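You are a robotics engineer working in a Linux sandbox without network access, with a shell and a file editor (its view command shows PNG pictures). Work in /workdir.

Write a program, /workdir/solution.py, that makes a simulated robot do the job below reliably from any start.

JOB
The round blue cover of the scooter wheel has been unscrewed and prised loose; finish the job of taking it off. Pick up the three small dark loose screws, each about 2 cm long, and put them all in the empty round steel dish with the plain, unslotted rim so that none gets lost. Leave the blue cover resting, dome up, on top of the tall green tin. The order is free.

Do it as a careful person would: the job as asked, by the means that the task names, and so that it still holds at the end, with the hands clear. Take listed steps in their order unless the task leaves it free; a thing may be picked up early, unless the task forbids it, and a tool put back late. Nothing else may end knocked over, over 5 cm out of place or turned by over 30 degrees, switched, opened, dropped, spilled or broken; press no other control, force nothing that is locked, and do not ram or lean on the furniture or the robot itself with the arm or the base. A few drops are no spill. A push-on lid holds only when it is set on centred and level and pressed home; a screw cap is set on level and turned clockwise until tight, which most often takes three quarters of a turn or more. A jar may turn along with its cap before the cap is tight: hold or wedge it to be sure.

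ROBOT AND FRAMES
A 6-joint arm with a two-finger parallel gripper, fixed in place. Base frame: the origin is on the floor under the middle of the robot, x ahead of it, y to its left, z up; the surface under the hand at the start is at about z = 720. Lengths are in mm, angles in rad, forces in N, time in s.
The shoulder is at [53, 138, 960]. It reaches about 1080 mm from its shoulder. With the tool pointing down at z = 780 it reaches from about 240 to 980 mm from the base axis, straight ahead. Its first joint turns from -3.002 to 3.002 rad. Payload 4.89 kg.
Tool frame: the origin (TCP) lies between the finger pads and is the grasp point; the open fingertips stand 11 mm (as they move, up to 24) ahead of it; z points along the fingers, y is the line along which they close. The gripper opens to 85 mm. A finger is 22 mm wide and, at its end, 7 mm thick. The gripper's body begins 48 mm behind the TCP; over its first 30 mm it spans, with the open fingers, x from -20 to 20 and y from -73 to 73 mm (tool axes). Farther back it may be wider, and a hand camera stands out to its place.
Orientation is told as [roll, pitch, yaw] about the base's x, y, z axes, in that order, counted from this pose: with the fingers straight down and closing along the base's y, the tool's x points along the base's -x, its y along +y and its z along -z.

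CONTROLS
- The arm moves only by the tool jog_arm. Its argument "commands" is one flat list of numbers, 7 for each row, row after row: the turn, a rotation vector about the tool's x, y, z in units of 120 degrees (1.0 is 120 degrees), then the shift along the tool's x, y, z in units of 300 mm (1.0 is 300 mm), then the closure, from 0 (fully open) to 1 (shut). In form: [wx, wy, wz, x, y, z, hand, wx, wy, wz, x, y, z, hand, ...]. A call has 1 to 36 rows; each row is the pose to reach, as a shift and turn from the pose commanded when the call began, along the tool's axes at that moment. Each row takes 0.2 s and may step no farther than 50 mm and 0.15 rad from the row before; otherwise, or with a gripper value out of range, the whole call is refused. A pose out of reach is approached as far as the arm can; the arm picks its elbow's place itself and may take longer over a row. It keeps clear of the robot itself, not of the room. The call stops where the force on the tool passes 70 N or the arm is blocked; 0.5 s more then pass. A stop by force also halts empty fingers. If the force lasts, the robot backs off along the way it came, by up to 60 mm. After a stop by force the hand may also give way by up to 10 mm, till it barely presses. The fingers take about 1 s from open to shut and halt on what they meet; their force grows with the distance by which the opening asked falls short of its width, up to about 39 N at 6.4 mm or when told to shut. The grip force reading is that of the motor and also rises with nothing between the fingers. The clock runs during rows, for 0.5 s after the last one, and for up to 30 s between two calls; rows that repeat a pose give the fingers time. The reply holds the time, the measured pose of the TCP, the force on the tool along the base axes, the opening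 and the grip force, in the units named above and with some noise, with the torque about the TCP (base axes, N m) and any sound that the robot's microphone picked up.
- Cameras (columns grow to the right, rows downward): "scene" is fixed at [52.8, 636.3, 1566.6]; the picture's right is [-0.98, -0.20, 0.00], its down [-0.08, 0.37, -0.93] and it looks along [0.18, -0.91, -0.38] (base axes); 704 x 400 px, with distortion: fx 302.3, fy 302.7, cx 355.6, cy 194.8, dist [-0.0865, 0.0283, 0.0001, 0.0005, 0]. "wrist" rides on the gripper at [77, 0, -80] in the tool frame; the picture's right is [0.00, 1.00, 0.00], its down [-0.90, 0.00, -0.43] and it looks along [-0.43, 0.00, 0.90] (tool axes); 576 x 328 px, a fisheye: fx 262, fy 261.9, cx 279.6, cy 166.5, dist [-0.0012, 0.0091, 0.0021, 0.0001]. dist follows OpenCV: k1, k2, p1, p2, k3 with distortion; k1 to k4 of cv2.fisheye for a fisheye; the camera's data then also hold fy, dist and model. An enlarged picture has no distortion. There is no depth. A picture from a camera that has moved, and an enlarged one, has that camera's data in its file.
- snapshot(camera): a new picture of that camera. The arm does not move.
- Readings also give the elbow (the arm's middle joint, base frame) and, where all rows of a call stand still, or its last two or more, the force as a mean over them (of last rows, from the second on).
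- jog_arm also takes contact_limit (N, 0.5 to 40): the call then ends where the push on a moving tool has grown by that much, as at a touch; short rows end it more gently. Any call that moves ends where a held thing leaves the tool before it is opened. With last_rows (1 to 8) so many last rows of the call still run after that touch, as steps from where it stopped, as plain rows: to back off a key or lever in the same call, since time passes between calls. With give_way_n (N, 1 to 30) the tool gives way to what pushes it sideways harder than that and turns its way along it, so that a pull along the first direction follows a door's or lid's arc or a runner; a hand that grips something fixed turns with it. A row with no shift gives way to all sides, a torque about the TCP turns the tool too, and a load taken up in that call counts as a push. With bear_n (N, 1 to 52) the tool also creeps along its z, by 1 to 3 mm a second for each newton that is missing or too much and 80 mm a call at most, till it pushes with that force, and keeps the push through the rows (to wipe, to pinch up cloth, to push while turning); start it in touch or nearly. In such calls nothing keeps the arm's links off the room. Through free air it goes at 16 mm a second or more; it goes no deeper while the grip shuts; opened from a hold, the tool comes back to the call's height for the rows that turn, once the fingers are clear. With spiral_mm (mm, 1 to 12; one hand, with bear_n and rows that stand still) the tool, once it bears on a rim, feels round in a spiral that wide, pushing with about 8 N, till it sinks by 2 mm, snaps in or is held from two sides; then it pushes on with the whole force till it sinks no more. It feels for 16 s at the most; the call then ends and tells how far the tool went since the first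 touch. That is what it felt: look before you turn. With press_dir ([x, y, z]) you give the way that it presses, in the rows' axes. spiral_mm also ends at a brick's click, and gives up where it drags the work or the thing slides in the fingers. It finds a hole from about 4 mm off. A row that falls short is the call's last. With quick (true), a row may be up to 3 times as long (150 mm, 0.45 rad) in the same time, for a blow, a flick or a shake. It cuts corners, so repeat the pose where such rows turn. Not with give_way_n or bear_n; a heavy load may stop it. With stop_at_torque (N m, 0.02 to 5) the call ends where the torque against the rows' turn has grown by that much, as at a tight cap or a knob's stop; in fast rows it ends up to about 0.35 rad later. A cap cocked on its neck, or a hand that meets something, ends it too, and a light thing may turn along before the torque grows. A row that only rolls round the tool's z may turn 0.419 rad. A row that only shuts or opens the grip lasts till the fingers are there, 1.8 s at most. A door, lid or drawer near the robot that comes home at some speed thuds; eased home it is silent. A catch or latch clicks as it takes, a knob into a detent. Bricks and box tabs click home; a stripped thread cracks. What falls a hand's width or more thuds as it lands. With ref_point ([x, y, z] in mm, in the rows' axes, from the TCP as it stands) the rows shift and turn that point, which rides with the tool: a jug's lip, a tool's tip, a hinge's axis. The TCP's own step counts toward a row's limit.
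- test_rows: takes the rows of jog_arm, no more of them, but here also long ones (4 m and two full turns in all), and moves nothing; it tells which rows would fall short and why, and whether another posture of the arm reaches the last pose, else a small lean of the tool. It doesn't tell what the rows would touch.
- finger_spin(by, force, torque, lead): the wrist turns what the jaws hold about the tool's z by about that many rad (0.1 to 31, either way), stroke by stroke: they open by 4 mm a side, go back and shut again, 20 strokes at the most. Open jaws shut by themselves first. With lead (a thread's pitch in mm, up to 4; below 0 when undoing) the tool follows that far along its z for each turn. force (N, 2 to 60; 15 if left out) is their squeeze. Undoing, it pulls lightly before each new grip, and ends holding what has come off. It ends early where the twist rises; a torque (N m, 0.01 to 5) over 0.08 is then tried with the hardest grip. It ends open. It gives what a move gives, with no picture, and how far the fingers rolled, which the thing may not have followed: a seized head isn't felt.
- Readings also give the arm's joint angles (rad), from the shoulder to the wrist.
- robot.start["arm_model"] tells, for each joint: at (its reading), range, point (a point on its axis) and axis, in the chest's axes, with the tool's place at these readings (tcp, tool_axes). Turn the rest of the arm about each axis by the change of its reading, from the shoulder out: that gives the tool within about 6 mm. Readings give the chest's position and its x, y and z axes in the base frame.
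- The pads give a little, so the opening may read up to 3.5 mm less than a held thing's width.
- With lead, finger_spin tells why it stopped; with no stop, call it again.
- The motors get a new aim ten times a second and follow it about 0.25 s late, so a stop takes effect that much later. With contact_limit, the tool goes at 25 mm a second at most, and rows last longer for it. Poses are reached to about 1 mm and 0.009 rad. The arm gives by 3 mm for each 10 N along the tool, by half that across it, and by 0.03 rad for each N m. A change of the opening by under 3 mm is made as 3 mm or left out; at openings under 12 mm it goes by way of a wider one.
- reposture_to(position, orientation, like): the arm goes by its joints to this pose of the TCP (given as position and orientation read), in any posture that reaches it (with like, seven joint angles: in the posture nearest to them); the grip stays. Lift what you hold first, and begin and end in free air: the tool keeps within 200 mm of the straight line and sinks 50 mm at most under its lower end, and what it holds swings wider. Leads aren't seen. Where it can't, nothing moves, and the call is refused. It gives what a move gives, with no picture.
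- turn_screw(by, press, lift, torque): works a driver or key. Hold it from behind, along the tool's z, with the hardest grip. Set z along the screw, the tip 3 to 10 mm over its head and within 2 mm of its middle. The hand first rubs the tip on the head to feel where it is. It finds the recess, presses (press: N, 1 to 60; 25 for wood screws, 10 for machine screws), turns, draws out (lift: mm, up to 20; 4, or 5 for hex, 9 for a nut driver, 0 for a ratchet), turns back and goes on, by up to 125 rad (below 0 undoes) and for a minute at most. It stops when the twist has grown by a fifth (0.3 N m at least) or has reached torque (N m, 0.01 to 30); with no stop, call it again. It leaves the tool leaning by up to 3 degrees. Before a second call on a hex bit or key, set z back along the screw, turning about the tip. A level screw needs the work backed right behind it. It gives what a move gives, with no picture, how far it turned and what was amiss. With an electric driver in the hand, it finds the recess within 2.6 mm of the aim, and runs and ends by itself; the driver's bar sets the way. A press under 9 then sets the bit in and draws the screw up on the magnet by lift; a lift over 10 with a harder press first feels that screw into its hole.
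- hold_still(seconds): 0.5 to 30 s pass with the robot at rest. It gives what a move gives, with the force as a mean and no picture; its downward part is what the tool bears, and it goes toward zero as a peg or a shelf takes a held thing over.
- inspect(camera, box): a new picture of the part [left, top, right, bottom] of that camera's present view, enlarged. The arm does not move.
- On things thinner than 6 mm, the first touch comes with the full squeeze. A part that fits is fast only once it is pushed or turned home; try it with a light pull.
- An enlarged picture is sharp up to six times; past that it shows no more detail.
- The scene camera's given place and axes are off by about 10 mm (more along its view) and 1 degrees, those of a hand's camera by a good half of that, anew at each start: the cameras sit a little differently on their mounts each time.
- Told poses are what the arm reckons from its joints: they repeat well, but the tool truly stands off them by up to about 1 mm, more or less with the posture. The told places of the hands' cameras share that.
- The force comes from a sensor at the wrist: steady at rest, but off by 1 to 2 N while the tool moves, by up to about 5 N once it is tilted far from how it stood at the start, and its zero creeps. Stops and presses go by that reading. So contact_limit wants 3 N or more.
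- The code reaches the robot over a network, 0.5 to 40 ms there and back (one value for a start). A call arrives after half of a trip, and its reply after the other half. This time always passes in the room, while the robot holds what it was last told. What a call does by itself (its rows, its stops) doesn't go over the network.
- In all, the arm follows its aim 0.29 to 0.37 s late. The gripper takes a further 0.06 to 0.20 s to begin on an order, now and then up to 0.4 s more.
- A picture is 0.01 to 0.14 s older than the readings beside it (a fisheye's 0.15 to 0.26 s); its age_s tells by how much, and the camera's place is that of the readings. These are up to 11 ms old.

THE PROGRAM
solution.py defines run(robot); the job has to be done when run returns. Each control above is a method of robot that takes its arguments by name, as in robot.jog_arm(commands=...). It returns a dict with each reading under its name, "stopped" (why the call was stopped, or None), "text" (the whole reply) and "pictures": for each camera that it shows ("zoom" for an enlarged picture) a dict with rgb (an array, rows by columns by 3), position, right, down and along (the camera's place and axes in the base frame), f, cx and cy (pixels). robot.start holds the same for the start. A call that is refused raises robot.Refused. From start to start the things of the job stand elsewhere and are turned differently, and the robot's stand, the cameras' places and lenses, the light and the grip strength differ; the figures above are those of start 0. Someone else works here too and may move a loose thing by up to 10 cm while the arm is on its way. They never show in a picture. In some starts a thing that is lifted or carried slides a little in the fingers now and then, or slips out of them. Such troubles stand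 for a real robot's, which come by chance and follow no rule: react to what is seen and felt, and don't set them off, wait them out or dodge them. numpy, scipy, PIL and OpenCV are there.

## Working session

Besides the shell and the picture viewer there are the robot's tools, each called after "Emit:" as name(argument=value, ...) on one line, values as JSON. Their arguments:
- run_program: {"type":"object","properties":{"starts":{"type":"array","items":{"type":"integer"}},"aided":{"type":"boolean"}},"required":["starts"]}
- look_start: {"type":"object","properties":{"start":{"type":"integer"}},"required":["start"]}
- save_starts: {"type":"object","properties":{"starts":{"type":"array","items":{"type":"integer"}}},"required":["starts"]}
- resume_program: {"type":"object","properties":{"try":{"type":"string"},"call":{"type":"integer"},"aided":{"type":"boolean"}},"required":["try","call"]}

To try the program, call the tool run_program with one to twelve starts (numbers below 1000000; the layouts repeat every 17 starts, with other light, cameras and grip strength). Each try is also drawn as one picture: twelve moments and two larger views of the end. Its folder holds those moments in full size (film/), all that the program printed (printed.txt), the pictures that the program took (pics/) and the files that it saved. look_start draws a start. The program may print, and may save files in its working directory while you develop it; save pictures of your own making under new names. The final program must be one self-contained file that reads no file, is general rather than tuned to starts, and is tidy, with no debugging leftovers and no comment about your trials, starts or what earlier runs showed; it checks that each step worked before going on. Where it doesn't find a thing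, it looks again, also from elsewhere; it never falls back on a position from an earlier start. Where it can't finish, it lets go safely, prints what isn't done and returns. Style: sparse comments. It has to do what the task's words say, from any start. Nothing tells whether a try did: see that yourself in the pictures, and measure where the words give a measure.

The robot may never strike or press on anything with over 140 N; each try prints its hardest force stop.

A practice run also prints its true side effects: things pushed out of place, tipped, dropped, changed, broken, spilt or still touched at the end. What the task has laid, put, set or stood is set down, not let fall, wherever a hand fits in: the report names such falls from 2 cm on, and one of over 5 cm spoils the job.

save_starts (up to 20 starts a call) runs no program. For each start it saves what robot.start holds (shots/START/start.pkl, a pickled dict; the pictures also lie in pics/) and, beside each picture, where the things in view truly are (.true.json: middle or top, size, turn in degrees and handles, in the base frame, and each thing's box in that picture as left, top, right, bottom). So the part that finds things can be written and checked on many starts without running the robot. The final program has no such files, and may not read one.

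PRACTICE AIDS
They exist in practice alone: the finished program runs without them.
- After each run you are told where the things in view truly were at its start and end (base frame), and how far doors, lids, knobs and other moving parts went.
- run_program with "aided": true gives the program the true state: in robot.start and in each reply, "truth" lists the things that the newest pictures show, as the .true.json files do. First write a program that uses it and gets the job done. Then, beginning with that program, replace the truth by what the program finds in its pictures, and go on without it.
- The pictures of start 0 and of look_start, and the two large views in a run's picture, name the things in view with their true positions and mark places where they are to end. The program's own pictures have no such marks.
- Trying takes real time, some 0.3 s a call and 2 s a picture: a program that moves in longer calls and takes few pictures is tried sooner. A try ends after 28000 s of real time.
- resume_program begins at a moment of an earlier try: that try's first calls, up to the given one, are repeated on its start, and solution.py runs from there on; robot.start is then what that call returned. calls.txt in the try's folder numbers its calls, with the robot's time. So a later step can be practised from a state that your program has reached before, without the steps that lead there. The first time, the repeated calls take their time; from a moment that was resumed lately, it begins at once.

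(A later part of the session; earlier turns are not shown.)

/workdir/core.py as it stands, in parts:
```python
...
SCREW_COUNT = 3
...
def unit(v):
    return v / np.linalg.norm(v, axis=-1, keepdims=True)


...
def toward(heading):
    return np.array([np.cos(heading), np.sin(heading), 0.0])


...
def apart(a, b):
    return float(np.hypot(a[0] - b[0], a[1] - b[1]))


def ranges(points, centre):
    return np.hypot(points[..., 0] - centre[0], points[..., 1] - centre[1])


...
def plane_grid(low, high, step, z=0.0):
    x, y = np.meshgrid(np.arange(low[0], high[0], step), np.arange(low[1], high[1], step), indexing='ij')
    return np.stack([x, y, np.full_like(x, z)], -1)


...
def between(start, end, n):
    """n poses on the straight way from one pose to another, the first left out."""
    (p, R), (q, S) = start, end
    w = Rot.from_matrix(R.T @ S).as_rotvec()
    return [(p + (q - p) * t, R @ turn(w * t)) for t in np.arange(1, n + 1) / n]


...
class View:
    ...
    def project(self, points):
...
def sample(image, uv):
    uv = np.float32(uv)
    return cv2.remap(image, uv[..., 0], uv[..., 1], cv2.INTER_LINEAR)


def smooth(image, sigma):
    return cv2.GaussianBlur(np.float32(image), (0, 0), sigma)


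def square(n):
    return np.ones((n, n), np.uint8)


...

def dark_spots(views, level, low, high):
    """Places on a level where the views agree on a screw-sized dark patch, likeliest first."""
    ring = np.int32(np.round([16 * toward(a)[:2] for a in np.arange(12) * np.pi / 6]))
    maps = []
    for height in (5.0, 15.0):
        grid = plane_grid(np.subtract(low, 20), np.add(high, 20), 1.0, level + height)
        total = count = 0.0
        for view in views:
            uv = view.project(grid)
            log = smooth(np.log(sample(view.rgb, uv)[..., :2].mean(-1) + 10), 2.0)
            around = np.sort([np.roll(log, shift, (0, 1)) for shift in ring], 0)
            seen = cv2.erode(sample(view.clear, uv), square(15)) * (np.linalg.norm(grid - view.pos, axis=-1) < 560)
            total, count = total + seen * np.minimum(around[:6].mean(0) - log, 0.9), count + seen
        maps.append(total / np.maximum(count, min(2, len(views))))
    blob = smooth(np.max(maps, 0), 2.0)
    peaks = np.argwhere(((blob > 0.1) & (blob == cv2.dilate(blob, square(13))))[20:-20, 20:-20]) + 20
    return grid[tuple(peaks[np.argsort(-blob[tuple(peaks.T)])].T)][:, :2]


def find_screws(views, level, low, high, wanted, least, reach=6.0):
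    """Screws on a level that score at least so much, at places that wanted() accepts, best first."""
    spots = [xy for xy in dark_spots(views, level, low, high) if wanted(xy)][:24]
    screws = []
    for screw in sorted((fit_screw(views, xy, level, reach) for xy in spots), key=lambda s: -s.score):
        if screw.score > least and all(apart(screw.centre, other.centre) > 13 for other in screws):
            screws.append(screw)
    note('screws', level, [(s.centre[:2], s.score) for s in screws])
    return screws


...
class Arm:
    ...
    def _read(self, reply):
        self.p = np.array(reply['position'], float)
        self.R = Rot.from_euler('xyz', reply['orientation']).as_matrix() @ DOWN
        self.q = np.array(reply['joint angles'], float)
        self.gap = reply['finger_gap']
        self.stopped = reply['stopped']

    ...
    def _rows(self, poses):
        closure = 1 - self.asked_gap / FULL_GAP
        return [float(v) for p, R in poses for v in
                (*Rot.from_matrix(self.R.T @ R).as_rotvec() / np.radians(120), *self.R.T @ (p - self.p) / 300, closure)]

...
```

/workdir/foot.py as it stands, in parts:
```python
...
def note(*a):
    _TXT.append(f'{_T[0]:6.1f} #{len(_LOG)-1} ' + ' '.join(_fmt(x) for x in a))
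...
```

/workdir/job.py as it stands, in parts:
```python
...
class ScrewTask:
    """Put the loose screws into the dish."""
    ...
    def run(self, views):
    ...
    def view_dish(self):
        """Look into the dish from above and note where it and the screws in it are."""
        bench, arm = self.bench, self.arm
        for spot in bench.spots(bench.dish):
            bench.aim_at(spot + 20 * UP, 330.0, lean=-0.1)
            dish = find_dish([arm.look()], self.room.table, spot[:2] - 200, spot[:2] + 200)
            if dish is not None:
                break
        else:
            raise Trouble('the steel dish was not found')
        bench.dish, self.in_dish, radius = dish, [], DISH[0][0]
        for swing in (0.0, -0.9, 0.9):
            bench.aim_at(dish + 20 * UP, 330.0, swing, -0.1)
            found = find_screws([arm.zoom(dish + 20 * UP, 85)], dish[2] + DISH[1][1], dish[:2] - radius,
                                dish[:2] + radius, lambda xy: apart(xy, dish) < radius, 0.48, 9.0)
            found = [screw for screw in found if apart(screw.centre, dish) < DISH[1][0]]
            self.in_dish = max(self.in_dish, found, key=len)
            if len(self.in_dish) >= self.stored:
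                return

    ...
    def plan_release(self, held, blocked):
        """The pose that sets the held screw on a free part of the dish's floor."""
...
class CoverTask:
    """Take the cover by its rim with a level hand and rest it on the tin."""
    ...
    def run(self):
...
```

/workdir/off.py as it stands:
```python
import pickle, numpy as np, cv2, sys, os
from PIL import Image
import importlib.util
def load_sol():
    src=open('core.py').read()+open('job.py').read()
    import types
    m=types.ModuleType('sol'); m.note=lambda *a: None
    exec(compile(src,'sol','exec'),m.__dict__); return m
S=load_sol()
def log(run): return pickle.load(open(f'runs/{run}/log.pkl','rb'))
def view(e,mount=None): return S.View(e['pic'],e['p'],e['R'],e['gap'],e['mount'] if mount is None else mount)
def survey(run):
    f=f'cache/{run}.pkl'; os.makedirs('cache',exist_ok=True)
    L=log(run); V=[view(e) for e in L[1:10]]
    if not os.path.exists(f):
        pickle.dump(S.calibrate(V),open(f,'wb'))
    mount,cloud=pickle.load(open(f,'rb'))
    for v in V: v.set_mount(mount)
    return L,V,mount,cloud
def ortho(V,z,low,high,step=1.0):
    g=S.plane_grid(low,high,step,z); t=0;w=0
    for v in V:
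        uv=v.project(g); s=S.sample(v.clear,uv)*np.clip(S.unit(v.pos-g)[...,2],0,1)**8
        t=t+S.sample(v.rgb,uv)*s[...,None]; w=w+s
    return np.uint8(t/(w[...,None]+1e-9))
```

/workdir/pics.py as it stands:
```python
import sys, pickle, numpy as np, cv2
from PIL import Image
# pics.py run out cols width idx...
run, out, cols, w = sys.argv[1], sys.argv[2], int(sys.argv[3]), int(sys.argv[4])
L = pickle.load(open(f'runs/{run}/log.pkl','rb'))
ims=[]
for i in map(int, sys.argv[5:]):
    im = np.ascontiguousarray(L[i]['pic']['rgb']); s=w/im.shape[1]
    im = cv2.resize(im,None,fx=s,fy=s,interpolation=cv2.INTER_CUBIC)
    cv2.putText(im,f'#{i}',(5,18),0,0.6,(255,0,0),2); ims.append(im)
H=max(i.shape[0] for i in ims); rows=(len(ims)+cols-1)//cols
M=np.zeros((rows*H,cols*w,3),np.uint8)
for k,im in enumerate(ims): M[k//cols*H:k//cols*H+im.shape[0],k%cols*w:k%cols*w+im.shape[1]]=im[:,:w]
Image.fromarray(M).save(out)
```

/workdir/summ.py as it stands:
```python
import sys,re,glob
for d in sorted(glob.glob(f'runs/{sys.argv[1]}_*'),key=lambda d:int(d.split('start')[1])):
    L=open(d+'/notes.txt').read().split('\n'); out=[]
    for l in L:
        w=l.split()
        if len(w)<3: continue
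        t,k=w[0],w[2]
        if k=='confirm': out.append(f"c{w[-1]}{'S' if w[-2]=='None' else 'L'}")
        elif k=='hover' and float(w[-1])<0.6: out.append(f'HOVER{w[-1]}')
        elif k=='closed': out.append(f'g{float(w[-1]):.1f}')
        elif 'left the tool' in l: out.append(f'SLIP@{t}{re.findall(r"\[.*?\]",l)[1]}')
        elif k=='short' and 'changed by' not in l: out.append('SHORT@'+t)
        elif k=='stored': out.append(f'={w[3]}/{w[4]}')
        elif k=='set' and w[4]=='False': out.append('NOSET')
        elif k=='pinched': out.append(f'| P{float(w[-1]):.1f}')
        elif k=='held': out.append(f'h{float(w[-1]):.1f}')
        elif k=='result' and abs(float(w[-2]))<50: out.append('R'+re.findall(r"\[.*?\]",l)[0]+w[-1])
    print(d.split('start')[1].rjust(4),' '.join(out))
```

Emit:
run_program(starts=[56,57,58,59,60,61,62,63,64,65,66,67])

```text
start 56: the program ran to its end; ended at 339 s after 209 calls; force stops 0; side effects: none; picture: runs/021_start56/film.png
truly, at the start (base frame, mm): steel parts dish middle [783.0, 1.0, 741.0], turned -69.0 degrees; wheel cover middle [550.0, -290.0, 824.0], turned -90.0 degrees; grease tin middle [568.0, -685.0, 809.0], turned -2.0 degrees; spark plug middle [841.0, 301.0, 926.0], turned -90.0 degrees; old engine middle [886.0, 494.0, 852.0], turned -90.0 degrees
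truly, at the end (base frame, mm): steel parts dish middle [783.0, 1.0, 741.0], turned -69.0 degrees; wheel cover middle [572.0, -690.0, 902.0], turned -90.0 degrees; grease tin middle [568.0, -685.0, 809.0], turned -2.0 degrees; scooter wheel middle [670.0, -350.0, 767.0], turned -90.0 degrees
truly, parts that move: wheel axle turns from 0 (shut) to 360 (open) degrees: 0 at the start, 0 to 0 on the way, 0 at the end
Gave up a step: no other loose screw was found.
Not done: only 2 of 3 screws are in the dish.

start 57: the program ran to its end; ended at 225 s after 132 calls; force stops 0; side effects: none; picture: runs/021_start57/film.png
truly, at the start (base frame, mm): steel parts dish middle [535.0, 33.0, 741.0], turned 78.0 degrees; wheel cover middle [500.0, -340.0, 824.0], turned -90.0 degrees; grease tin middle [550.0, -750.0, 809.0], turned -90.0 degrees; scooter wheel middle [620.0, -400.0, 767.0], turned -90.0 degrees; screwdriver middle [874.0, -235.0, 865.0], turned 6.0 degrees
truly, at the end (base frame, mm): cover screw middle [566.0, 32.0, 744.0], turned 143.0 degrees; steel parts dish middle [535.0, 33.0, 741.0], turned 78.0 degrees; cover screw middle [525.0, 23.0, 739.0], turned -127.0 degrees; cover screw middle [526.0, 60.0, 744.0], turned 108.0 degrees; wheel cover middle [552.0, -755.0, 902.0], turned -91.0 degrees; grease tin middle [550.0, -750.0, 809.0], turned -90.0 degrees; scooter wheel middle [620.0, -400.0, 767.0], turned -90.0 degrees
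Done: the screws are in the dish and the cover rests on the tin.

start 58: the program ran to its end; ended at 225 s after 139 calls; force stops 0; side effects: none; picture: runs/021_start58/film.png
truly, at the start (base frame, mm): steel parts dish middle [694.0, -67.0, 741.0], turned 4.0 degrees; wheel cover middle [550.0, -340.0, 824.0], turned -90.0 degrees; grease tin middle [578.0, -715.0, 809.0], turned 92.0 degrees
truly, at the end (base frame, mm): cover screw middle [724.0, -67.0, 744.0], turned -114.0 degrees; steel parts dish middle [694.0, -67.0, 741.0], turned 4.0 degrees; cover screw middle [666.0, -86.0, 739.0], turned 83.0 degrees; cover screw middle [684.0, -39.0, 744.0], turned -176.0 degrees; wheel cover middle [578.0, -719.0, 901.0], turned -87.0 degrees; grease tin middle [578.0, -715.0, 809.0], turned 93.0 degrees; scooter wheel middle [670.0, -400.0, 767.0], turned -90.0 degrees
truly, parts that move: wheel axle turns from 0 (shut) to 360 (open) degrees: 0 at the start, 0 to 0 on the way, 0 at the end
Done: the screws are in the dish and the cover rests on the tin.

start 59: the program ran to its end; ended at 195 s after 121 calls; force stops 0; side effects: none; picture: runs/021_start59/film.png
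truly, at the start (base frame, mm): cover screw middle [923.0, 130.0, 860.0], turned 16.0 degrees; steel parts dish middle [793.0, 65.0, 741.0], turned 161.0 degrees; cover screw middle [893.0, 161.0, 860.0], turned -134.0 degrees; cover screw middle [916.0, -21.0, 860.0], turned 169.0 degrees; wheel cover middle [550.0, -290.0, 824.0], turned -90.0 degrees; grease tin middle [554.0, -713.0, 809.0], turned -9.0 degrees; spark plug middle [841.0, 301.0, 926.0], turned -90.0 degrees
truly, at the end (base frame, mm): cover screw middle [769.0, 47.0, 744.0], turned 14.0 degrees; steel parts dish middle [793.0, 65.0, 741.0], turned 161.0 degrees; cover screw middle [784.0, 93.0, 744.0], turned -130.0 degrees; cover screw middle [823.0, 67.0, 744.0], turned 175.0 degrees; wheel cover middle [555.0, -720.0, 902.0], turned -87.0 degrees; grease tin middle [554.0, -713.0, 809.0], turned -9.0 degrees; scooter wheel middle [670.0, -350.0, 767.0], turned -90.0 degrees
Done: the screws are in the dish and the cover rests on the tin.

start 60: the program ran to its end; ended at 198 s after 121 calls; force stops 0; side effects: none; picture: runs/021_start60/film.png
truly, at the start (base frame, mm): steel parts dish middle [710.0, -62.0, 741.0], turned -7.0 degrees; cover screw middle [800.0, -80.0, 860.0], turned -145.0 degrees; cover screw middle [813.0, -2.0, 860.0], turned 73.0 degrees; wheel cover middle [450.0, -340.0, 824.0], turned -90.0 degrees; grease tin middle [498.0, -768.0, 809.0], turned 177.0 degrees; spark plug middle [741.0, 251.0, 926.0], turned -90.0 degrees
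truly, at the end (base frame, mm): cover screw middle [686.0, -81.0, 744.0], turned 7.0 degrees; steel parts dish middle [710.0, -62.0, 741.0], turned -7.0 degrees; cover screw middle [702.0, -34.0, 744.0], turned -156.0 degrees; cover screw middle [742.0, -61.0, 744.0], turned 72.0 degrees; wheel cover middle [498.0, -768.0, 901.0], turned -87.0 degrees; grease tin middle [498.0, -768.0, 809.0], turned 177.0 degrees; scooter wheel middle [570.0, -400.0, 767.0], turned -90.0 degrees
Done: the screws are in the dish and the cover rests on the tin.

start 61: the program ran to its end; ended at 198 s after 119 calls; force stops 0; side effects: none; picture: runs/021_start61/film.png
truly, at the start (base frame, mm): steel parts dish middle [621.0, -19.0, 741.0], turned 167.0 degrees; wheel cover middle [550.0, -340.0, 824.0], turned -90.0 degrees; grease tin middle [578.0, -764.0, 809.0], turned -160.0 degrees
truly, at the end (base frame, mm): cover screw middle [596.0, -36.0, 744.0], turned -39.0 degrees; steel parts dish middle [621.0, -19.0, 741.0], turned 167.0 degrees; cover screw middle [611.0, 10.0, 744.0], turned -18.0 degrees; cover screw middle [650.0, -19.0, 744.0], turned -129.0 degrees; wheel cover middle [577.0, -764.0, 901.0], turned -90.0 degrees; grease tin middle [578.0, -764.0, 809.0], turned -160.0 degrees; scooter wheel middle [670.0, -400.0, 767.0], turned -90.0 degrees
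Done: the screws are in the dish and the cover rests on the tin.

start 62: the program ran to its end; ended at 183 s after 114 calls; force stops 0; side effects: none; picture: runs/021_start62/film.png
truly, at the start (base frame, mm): cover screw middle [894.0, 16.0, 860.0], turned 5.0 degrees; steel parts dish middle [737.0, 51.0, 741.0], turned -180.0 degrees; cover screw middle [854.0, 145.0, 860.0], turned -171.0 degrees; cover screw middle [911.0, 78.0, 860.0], turned 30.0 degrees; wheel cover middle [500.0, -240.0, 824.0], turned -90.0 degrees; grease tin middle [521.0, -637.0, 809.0], turned 37.0 degrees; scooter wheel middle [620.0, -300.0, 767.0], turned -90.0 degrees
truly, at the end (base frame, mm): cover screw middle [728.0, 78.0, 744.0], turned 8.0 degrees; steel parts dish middle [737.0, 51.0, 741.0], turned -180.0 degrees; cover screw middle [768.0, 51.0, 744.0], turned -177.0 degrees; cover screw middle [715.0, 66.0, 739.0], turned -71.0 degrees; wheel cover middle [525.0, -646.0, 903.0], turned -91.0 degrees; grease tin middle [521.0, -637.0, 809.0], turned 37.0 degrees; scooter wheel middle [620.0, -300.0, 767.0], turned -90.0 degrees
Done: the screws are in the dish and the cover rests on the tin.

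start 63: the program ran to its end; ended at 229 s after 138 calls; force stops 0; side effects: none; picture: runs/021_start63/film.png
truly, at the start (base frame, mm): cover screw middle [863.0, 38.0, 860.0], turned 98.0 degrees; steel parts dish middle [740.0, 63.0, 741.0], turned 117.0 degrees; cover screw middle [842.0, 147.0, 860.0], turned 163.0 degrees; wheel cover middle [500.0, -290.0, 824.0], turned -90.0 degrees; grease tin middle [513.0, -722.0, 809.0], turned 12.0 degrees; spark plug middle [791.0, 301.0, 926.0], turned -90.0 degrees
truly, at the end (base frame, mm): cover screw middle [770.0, 64.0, 744.0], turned 102.0 degrees; steel parts dish middle [740.0, 63.0, 741.0], turned 117.0 degrees; cover screw middle [731.0, 93.0, 744.0], turned 170.0 degrees; cover screw middle [710.0, 62.0, 739.0], turned -98.0 degrees; wheel cover middle [513.0, -724.0, 901.0], turned -90.0 degrees; grease tin middle [513.0, -722.0, 809.0], turned 12.0 degrees; scooter wheel middle [620.0, -350.0, 767.0], turned -90.0 degrees
truly, parts that move: wheel axle turns from 0 (shut) to 360 (open) degrees: 0 at the start, 0 to 0 on the way, 0 at the end
Done: the screws are in the dish and the cover rests on the tin.

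start 64: the program ran to its end; ended at 199 s after 121 calls; force stops 0; side effects: none; picture: runs/021_start64/film.png
truly, at the start (base frame, mm): steel parts dish middle [707.0, 115.0, 741.0], turned -71.0 degrees; cover screw middle [871.0, 128.0, 860.0], turned 147.0 degrees; wheel cover middle [500.0, -240.0, 824.0], turned -90.0 degrees; grease tin middle [528.0, -648.0, 809.0], turned 0.0 degrees
truly, at the end (base frame, mm): cover screw middle [738.0, 116.0, 744.0], turned -152.0 degrees; steel parts dish middle [707.0, 115.0, 741.0], turned -71.0 degrees; cover screw middle [698.0, 144.0, 744.0], turned 46.0 degrees; cover screw middle [683.0, 98.0, 744.0], turned 146.0 degrees; wheel cover middle [529.0, -654.0, 902.0], turned -89.0 degrees; grease tin middle [528.0, -648.0, 809.0], turned 0.0 degrees; scooter wheel middle [620.0, -300.0, 767.0], turned -90.0 degrees
Done: the screws are in the dish and the cover rests on the tin.

start 65: the program ran to its end; ended at 180 s after 111 calls; force stops 0; side effects: none; picture: runs/021_start65/film.png
truly, at the start (base frame, mm): cover screw middle [891.0, -41.0, 860.0], turned -37.0 degrees; steel parts dish middle [709.0, 11.0, 741.0], turned -4.0 degrees; cover screw middle [899.0, -5.0, 860.0], turned 135.0 degrees; cover screw middle [907.0, -76.0, 860.0], turned -141.0 degrees; wheel cover middle [550.0, -340.0, 824.0], turned -90.0 degrees; grease tin middle [556.0, -733.0, 809.0], turned -88.0 degrees; scooter wheel middle [670.0, -400.0, 767.0], turned -90.0 degrees; screwdriver middle [924.0, -235.0, 865.0], turned 6.0 degrees
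truly, at the end (base frame, mm): cover screw middle [746.0, 57.0, 744.0], turned 31.0 degrees; steel parts dish middle [709.0, 11.0, 741.0], turned -4.0 degrees; cover screw middle [740.0, 10.0, 744.0], turned 137.0 degrees; cover screw middle [700.0, 39.0, 744.0], turned -135.0 degrees; wheel cover middle [559.0, -739.0, 902.0], turned -90.0 degrees; grease tin middle [556.0, -733.0, 809.0], turned -88.0 degrees; scooter wheel middle [670.0, -400.0, 767.0], turned -90.0 degrees
Done: the screws are in the dish and the cover rests on the tin.

start 66: the program ran to its end; ended at 219 s after 134 calls; force stops 0; side effects: none; picture: runs/021_start66/film.png
truly, at the start (base frame, mm): cover screw middle [844.0, 106.0, 860.0], turned -108.0 degrees; steel parts dish middle [555.0, 118.0, 741.0], turned 126.0 degrees; cover screw middle [901.0, 90.0, 860.0], turned -175.0 degrees; wheel cover middle [500.0, -240.0, 824.0], turned -90.0 degrees; grease tin middle [516.0, -649.0, 809.0], turned -91.0 degrees
truly, at the end (base frame, mm): cover screw middle [566.0, 90.0, 739.0], turned -74.0 degrees; steel parts dish middle [555.0, 118.0, 741.0], turned 126.0 degrees; cover screw middle [540.0, 148.0, 744.0], turned 178.0 degrees; cover screw middle [586.0, 118.0, 744.0], turned -169.0 degrees; wheel cover middle [517.0, -656.0, 902.0], turned -91.0 degrees; grease tin middle [516.0, -649.0, 809.0], turned -91.0 degrees; scooter wheel middle [620.0, -300.0, 767.0], turned -90.0 degrees
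Done: the screws are in the dish and the cover rests on the tin.

start 67: the program ran to its end; ended at 196 s after 117 calls; force stops 0; side effects: none; picture: runs/021_start67/film.png
truly, at the start (base frame, mm): steel parts dish middle [646.0, -2.0, 741.0], turned -94.0 degrees; wheel cover middle [500.0, -290.0, 824.0], turned -90.0 degrees; grease tin middle [509.0, -691.0, 809.0], turned 89.0 degrees
truly, at the end (base frame, mm): cover screw middle [635.0, 24.0, 744.0], turned 54.0 degrees; steel parts dish middle [646.0, -2.0, 741.0], turned -94.0 degrees; cover screw middle [676.0, -1.0, 744.0], turned 8.0 degrees; cover screw middle [622.0, -18.0, 744.0], turned 67.0 degrees; wheel cover middle [509.0, -691.0, 901.0], turned -90.0 degrees; grease tin middle [509.0, -691.0, 809.0], turned 89.0 degrees; scooter wheel middle [620.0, -350.0, 767.0], turned -90.0 degrees
Done: the screws are in the dish and the cover rests on the tin.
```

```bash
cd /workdir && python3 summ.py 021; sed '/result/,$d' runs/021_start56/notes.txt | cut -c1-190
```

```text
  56 c0.87S g11.5 SLIP@66.8[813.8 2.8 807.9] NOSET =1/1 c0.89S g11.5 =2/2 c0.80S g11.5 SLIP@133.0[760.9 19.1 915.2] =2/2 c0.45L c0.36L | P4.5 h4.5 R[3.8 -3.9 171.8]0.07
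  57 c0.80S g11.6 =1/1 c0.85S g11.2 =2/2 c0.87S g0.0 c0.63L g11.6 SLIP@176.6[526.6 18.1 948.0] =3/3 | P4.4 h4.4 R[1.6 -3.1 172.7]0.05
  58 c0.75S g11.6 =1/1 c0.71S g0.0 c0.71S g11.6 =2/2 c0.72L g11.6 =3/3 | P4.4 h4.4 R[-1.3 -1.1 173.8]0.05
  59 c0.77S g11.6 =1/1 c0.75S g11.6 =2/2 c0.79S g11.6 =3/3 | P4.4 h4.4 R[1.4 -6.1 171.1]0.06
  60 c0.92S g11.6 =1/1 c0.89S g11.6 =2/2 c0.89S g11.6 =3/3 | P4.8 h4.8 R[0.8 -0.3 170.4]0.01
  61 c0.80S g11.5 =1/1 c0.83S g11.5 =2/2 c0.84S g11.5 =3/3 | P4.5 h4.5 R[-0.7 0.8 171.5]0.01
  62 c0.91S g11.5 =1/1 c0.90S g11.5 =2/2 c0.89S g11.5 SLIP@135.7[712.0 30.7 872.7] =3/3 | P4.5 h4.5 R[4.4 -7.0 173.1]0.07
  63 c0.83S g0.0 c0.89S g11.5 =1/1 c0.89S g11.5 =2/2 c0.69L g11.5 =3/3 | P4.4 h4.4 R[0.1 -1.5 170.5]0.05
  64 c0.89S g11.6 =1/1 c0.82S g11.6 =2/2 c0.84S g11.6 =3/3 | P4.3 h4.3 R[1.6 -5.6 170.8]0.06
  65 c0.90S g11.3 =1/1 c0.89S g11.5 =2/2 c0.91S g11.5 SLIP@131.2[710.8 -12.4 913.8] =3/3 | P4.3 h4.3 R[3.2 -4.8 171.1]0.06
  66 c0.84S HOVER0.19 c0.85S g11.5 =1/1 c0.66L g11.5 =2/2 c0.78S g11.5 =3/3 | P4.3 h4.3 R[1.9 -5.8 171.3]0.06
  67 c0.86S g11.7 =1/1 c0.79S g11.7 =2/2 c0.85S g11.7 =3/3 | P4.4 h4.4 R[0.4 -0.2 169.9]0.00
  25.1 #9 room [5.8 -0.1 -1.2 0.0 0.0 0.0] 719.85 850.17 [671.1 -348.7 719.8] 487.25 1735
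  25.1 #9 dish [784.0 2.0] 0.95
  25.1 #9 blue [550.7 -289.4 813.8 -2.6 1.5] (836, 7, 9)
  25.1 #9 green [568.8 -685.2] (353, 5, 9)
  25.1 #9 screws 850.17 (([896.6 76.8], 0.75), ([943.5 92.8], 0.73), ([982.8 158.9], 0.62), ([1042.3 -61.3], 0.56))
  48.9 #11 confirm [896.6 76.8 860.2] 0.75 [896.4 77.0 860.2] None 0.87
  48.9 #11 grasp [896.4 77.0 879.1] [0.000 0.000 -1.000] [-0.086 0.996 0.000] (27.96, 11.00) 104.18 8.65
  53.4 #12 hover 0.87
  58.6 #12 closed [896.4 77.0 860.2] None 0.87 [-0.250 0.750 -0.477] 11.50
  60.3 #12 release [813.8 2.8 763.0] [0.000 0.000 -1.000] 20.77
  66.8 #12 short [813.8 2.8 808.0] [813.8 2.8 807.9] stopped in row 5: the held thing left the tool; the commanded pose is now the measured one
  66.8 #12 set down False [-0.0 0.0 44.9] 0.00
  72.4 #13 dish [782.0 2.0] 0.87
  73.8 #14 screws 733.85 (([814.8 -18.8], 0.68))
  73.8 #14 stored 1 1
  81.0 #16 confirm [943.5 92.8 860.2] 0.73 [943.2 93.0 860.2] None 0.89
  81.0 #16 grasp [943.2 93.0 879.1] [0.000 0.000 -1.000] [-0.098 0.995 0.000] (27.94, 11.00) inf 97.24
  85.3 #17 hover 0.92
  90.6 #17 closed [943.2 93.2 860.2] None 0.90 [0.350 0.350 0.223] 11.50
  92.2 #17 release [791.6 30.8 763.7] [0.000 0.000 -1.000] 14.80
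  99.5 #18 dish [782.0 4.0] 0.62
 102.8 #18 set down True [0.079 0.056 0.023] 11.50
 109.5 #19 dish [784.0 2.0] 0.87
 110.9 #20 screws 733.85 (([792.2 31.2], 0.77), ([815.0 -18.7], 0.68))
 110.9 #20 stored 2 2
 118.4 #22 confirm [982.8 158.9 860.2] 0.62 [982.5 159.0 860.2] None 0.80
 118.4 #22 grasp [979.1 158.5 881.0] [0.235 0.038 -0.971] [-0.160 0.987 0.000] (27.85, 9.66) inf 98.11
 123.1 #23 hover 0.87
 128.1 #23 closed [982.2 159.2 860.2] None 0.81 [-0.208 0.041 -0.107] 11.50
 129.8 #23 release [760.4 19.7 765.9] [0.000 0.000 -1.000] 15.01
 133.0 #23 short [760.4 19.7 916.0] [760.9 19.1 915.2] stopped in row 11: the held thing left the tool; the commanded pose is now the measured one
 136.5 #24 dish [784.0 2.0] 0.86
 137.9 #25 screws 733.85 (([791.5 31.2], 0.78), ([814.6 -18.6], 0.66))
 137.9 #25 stored 2 2
 145.7 #28 screws 719.85 ()
 156.3 #31 screws 850.17 (([1013.1 -144.0], 0.52), ([1038.5 -60.2], 0.50))
 169.5 #34 confirm [1013.1 -144.0 854.8] 0.52 [1011.1 -143.2 854.8] 3.93 0.45
 178.7 #37 confirm [1038.5 -60.2 854.8] 0.50 [1036.7 -58.0 854.8] 0.86 0.36
 185.8 #40 screws 850.17 ()
 195.9 #43 screws 719.85 ()
 206.4 #46 screws 719.85 ()
 216.6 #49 screws 719.85 ()
 227.0 #52 screws 719.85 ()
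 237.9 #55 screws 719.85 ()
 247.5 #58 screws 719.85 ()
 259.2 #61 screws 719.85 ()
```

```bash
cd /workdir && python3 pics.py 021_start56 v/a.png 3 576 24 26 27 28 29 30 25
```

```text
(no output)
```

View /workdir/v/a.png

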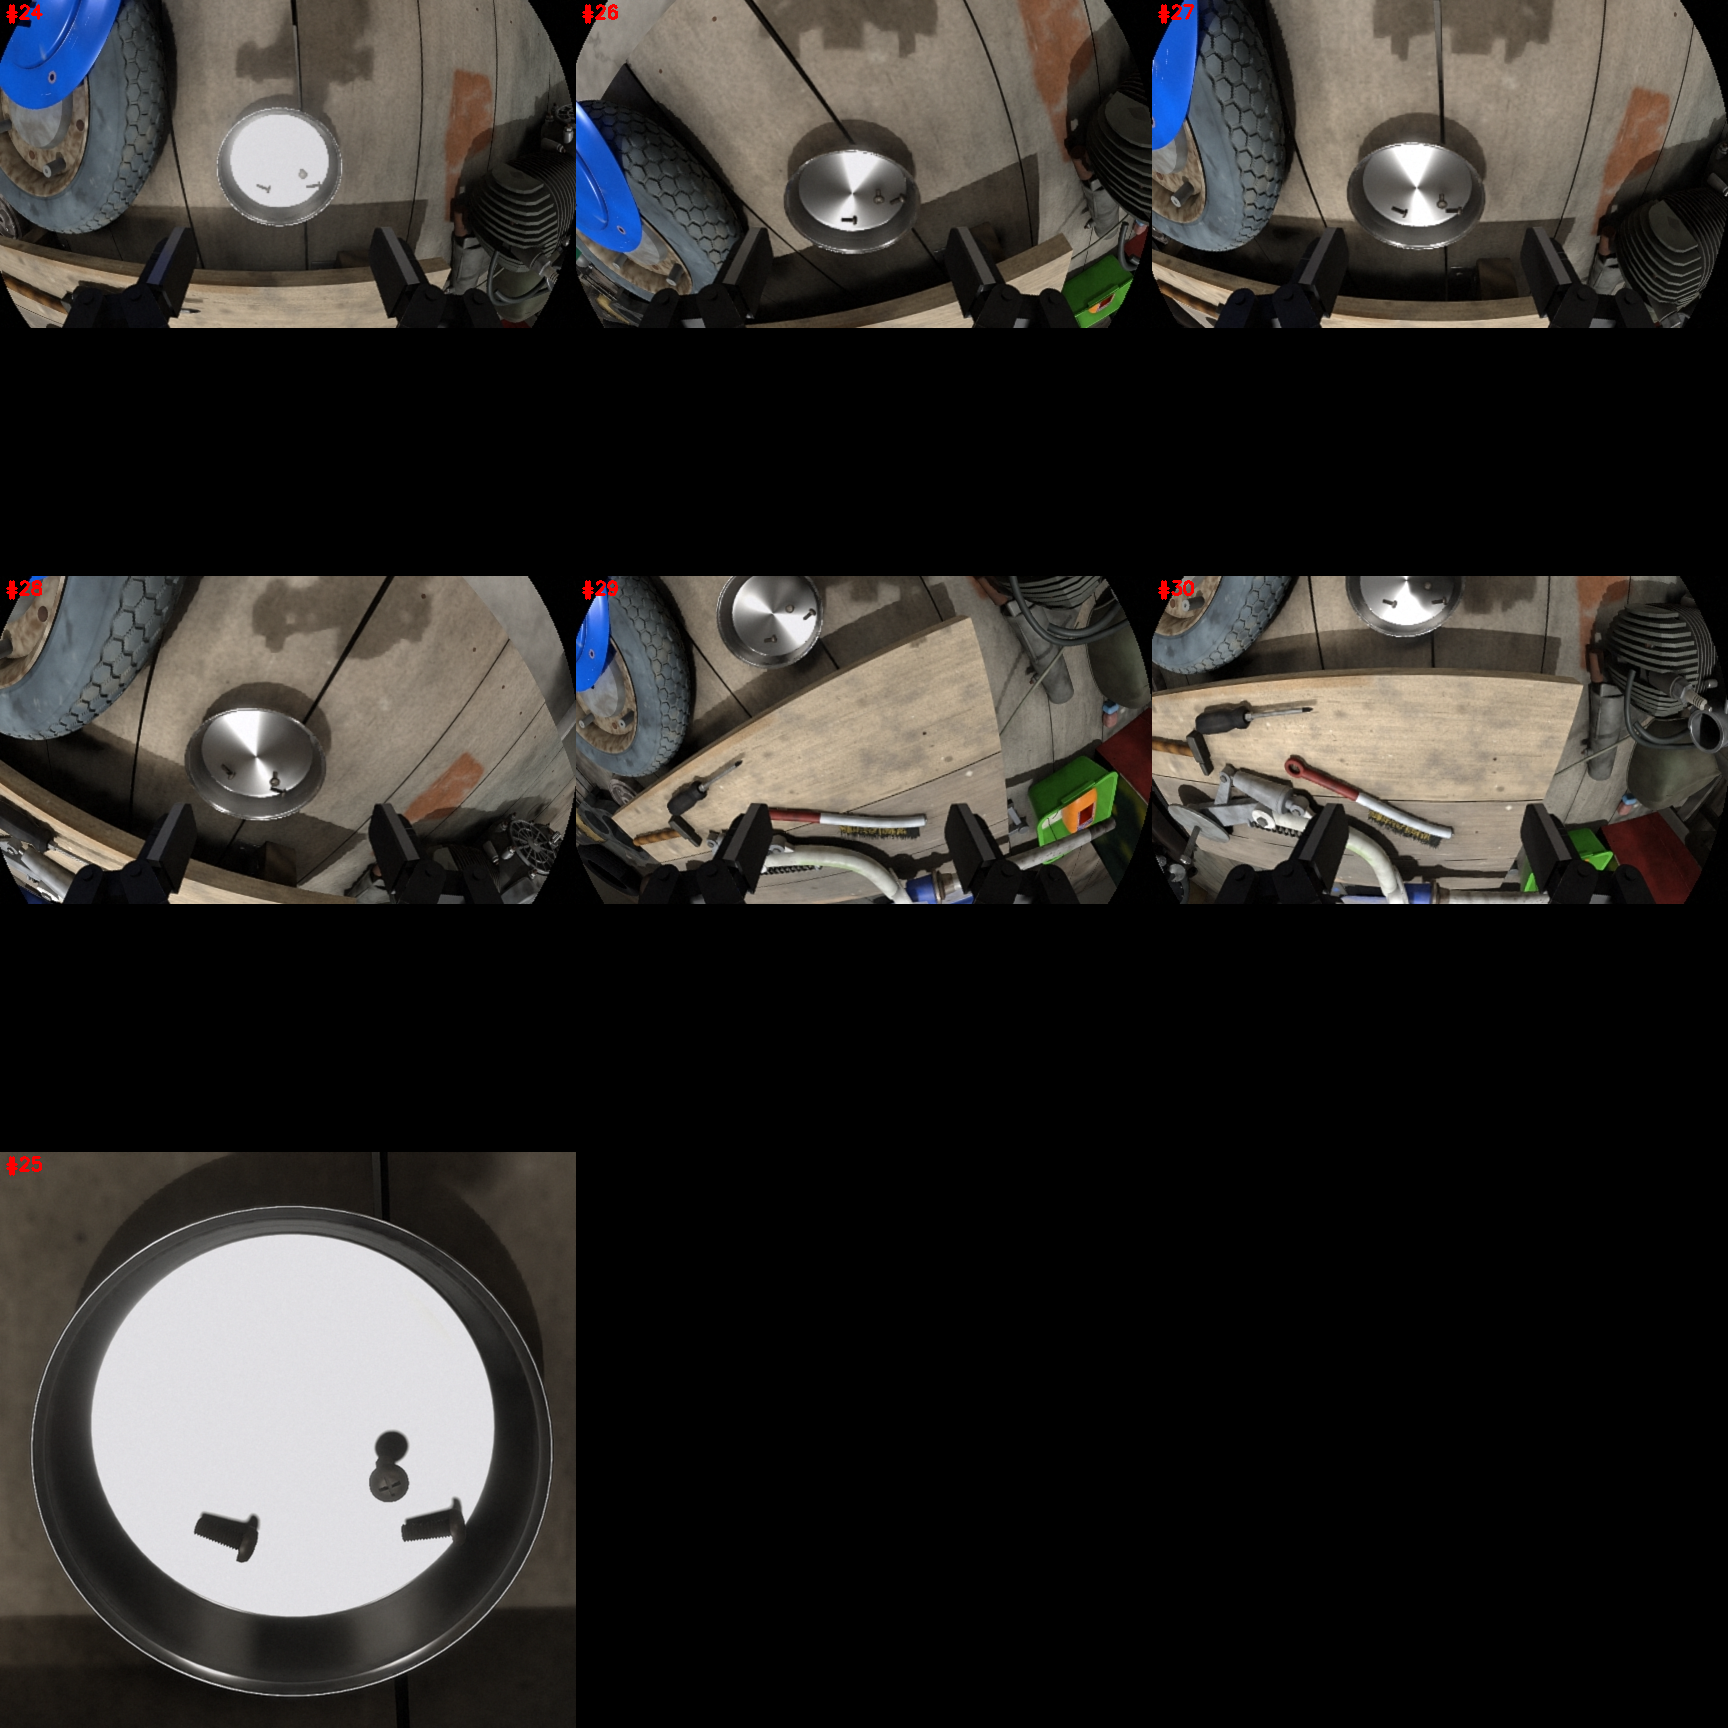

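```bash
cd /workdir && python3 - <<'E'
s=open('core.py').read()
old=s[s.index("def dark_spots(views, level, low, high):"):s.index("def find_screws(")]
new='''def dark_spots(views, level, low, high):
    """Places on a level where the views agree on a screw-sized dark patch, those that stand alone first."""
    ring = np.int32(np.round([16 * toward(a)[:2] for a in np.arange(12) * np.pi / 6]))
    maps = []
    for height in (5.0, 15.0):
        grid = plane_grid(np.subtract(low, 20), np.add(high, 20), 1.0, level + height)
        total = count = 0.0
        for view in views:
            uv = view.project(grid)
            log = smooth(np.log(sample(view.rgb, uv)[..., :2].mean(-1) + 10), 2.0)
            around = np.sort([np.roll(log, shift, (0, 1)) for shift in ring], 0)
            darker = np.array([around[:6].mean(0), around[4:10].mean(0)]) - log
            seen = cv2.erode(sample(view.clear, uv), square(15)) * (np.linalg.norm(grid - view.pos, axis=-1) < 560)
            total, count = total + seen * np.minimum(darker, 0.9), count + seen
        maps.append(total / np.maximum(count, min(2, len(views))))
    spots = []
    for darkness in np.max(maps, 0):
        blob = smooth(darkness, 2.0)
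        peaks = np.argwhere(((blob > 0.1) & (blob == cv2.dilate(blob, square(13))))[20:-20, 20:-20]) + 20
        places = grid[tuple(peaks[np.argsort(-blob[tuple(peaks.T)])].T)][:, :2]
        spots += [xy for xy in places if not spots or ranges(np.array(spots), xy).min() > 8]
    return spots


'''
s=s.replace(old,new)
open('core.py','w').write(s)
s=open('job.py').read()
s=s.replace("if len(self.in_dish) >= self.stored:","if len(self.in_dish) >= min(self.carried, SCREW_COUNT):")
open('job.py','w').write(s)
E
cat > t15.py <<'E'
from off import *
import glob,re,time
from multiprocessing import Pool
def f(run):
    L=log(run); N=open(f'runs/{run}/notes.txt').read().split('\n'); out=[]
    table=float(re.search(r'\] (7\d\d\.\d+)',N[0]).group(1))
    for l in N:
        w=l.split()
        if len(w)>3 and w[2]=='dish': d=np.array([float(x) for x in re.findall(r'-?\d+\.\d+',l.split('[')[1])[:2]])
        if len(w)>3 and w[2]=='screws' and 730<float(w[3])<740:
            v=view(L[int(w[1][1:])]); t=time.time()
            sc=S.find_screws([v],table+14,d-75,d+75,lambda xy:S.apart(xy,d)<75,0.4,9.0)
            old=len(re.findall(r'\], (0\.\d+)\)',l))
            out.append(f"{old}:"+','.join(f'{s.score:.2f}'[1:]+(f'@{S.apart(s.centre,d):.0f}' if s.score<0.62 else '') for s in sc if S.apart(s.centre,d)<63.5))
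    return run[4:]+' '+'  '.join(out)
if __name__=='__main__':
    runs=[os.path.basename(d) for d in sorted(glob.glob(sys.argv[1]))]
    for l in Pool(2).map(f,runs): print(l)
E
time python3 t15.py 'runs/0[12][167]_start[2-6]?'
```

```text
start32 1:.87  2:.87,.85  3:.86,.85,.81
start33 1:.82  2:.82,.76  3:.82,.77,.58@32
start34 1:.80  2:.80,.77  3:.79,.77,.72
start35 1:.85  2:.86,.83  3:.86,.83,.82
start36 1:.82  2:.81,.80  3:.82,.80,.70
start37 1:.82  2:.81,.76  3:.81,.76,.67
start38 1:.82  2:.83,.80  3:.82,.81,.74
start39 1:.80  2:.79,.74  3:.80,.79,.74
start40 1:.86  2:.87,.84  3:.87,.84,.84
start41 1:.80  2:.80,.76  3:.79,.75,.72
start42 1:.82  2:.81,.77  3:.81,.80,.78
start43 1:.68  2:.78,.66  3:.84,.76,.71
start44 1:.86  3:.87,.80  3:.86,.80,.79
start45 1:.80  2:.80,.76  3:.81,.75,.69
start46 1:.79  2:.81,.76  3:.80,.77,.71
start47 1:.82  2:.83,.78  3:.84,.82,.79
start48 1:.83  2:.82,.77  3:.83,.79,.61@36
start49 1:.85  2:.85,.84  3:.85,.85,.76
start50 1:.74  2:.83,.75  3:.82,.77,.74
start51 1:.83  2:.83,.79  3:.83,.79,.71
start52 1:.83  2:.84,.84  3:.84,.84,.79
start53 1:.83  2:.83,.79  3:.83,.79,.70
start54 1:.82  2:.82,.77  3:.82,.82,.77
start55 1:.79  2:.81,.79  3:.78,.78,.74
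start56 1:.68  2:.77,.68  2:.78,.66,.47@52
start57 1:.88  2:.85,.85  3:.88,.84,.72
start58 1:.83  2:.82,.77  3:.82,.77,.66
start59 1:.81  2:.82,.79  3:.81,.79,.71
start60 1:.78  2:.78,.77  3:.78,.77,.73
start61 1:.86  2:.85,.81  3:.87,.81,.80
start62 1:.80  2:.80,.75  3:.80,.75,.72
start63 1:.81  2:.80,.78  3:.87,.81,.78
start64 1:.81  2:.82,.75  3:.80,.78,.68
start65 1:.84  2:.84,.78  3:.84,.77,.56@62
start66 1:.83  2:.84,.77  3:.83,.82,.77
start67 1:.81  2:.82,.75  3:.82,.76,.72
real	0m53.874s
user	1m31.245s
sys	0m4.716s
```

```bash
cd /workdir && sed -i 's/lambda xy: apart(xy, dish) < radius, 0.48, 9.0)/lambda xy: apart(xy, dish) < radius, 0.44, 9.0)/' job.py && cat > foot_drop.py <<'E'
_deliver = ScrewTask.deliver
_left = [3]
def _dropper(self, held):
    if _left[0] > 0 and self.arm.p[2] > 840:
        _left[0] -= 1
        rng = np.random.default_rng(int(abs(self.arm.p[1] * 1000 + self.arm.mount[0] * 1e4)))
        p, R = self.plan_release(held, [])
        above = p - 110 * R[:, 2]
        t = rng.uniform(0.15, 0.75)
        q = self.arm.p + (above - self.arm.p) * t; q[2] = max(self.arm.p[2], above[2])
        rows = between(self.arm.pose, (q, self.arm.R), int(np.linalg.norm(q - self.arm.p) / 30) + 1)
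        more = [(q + unit((above - q) * [1, 1, 0]) * 25 * k, self.arm.R) for k in (1, 2)]
        cmd = self.arm._rows(rows)
        self.arm.asked_gap = 40.0
        cmd[-1] = 1 - 40 / 85
        cmd += self.arm._rows(more)
        self.arm._read(self.arm.robot.jog_arm(commands=cmd))
        note('DROPPED', q)
        return False
    return _deliver(self, held)
ScrewTask.deliver = _dropper
CoverTask.run = lambda self: None
E
cat core.py job.py foot.py foot_drop.py > solution.py; python3 -c "import solution"
```

```text
(no output)
```

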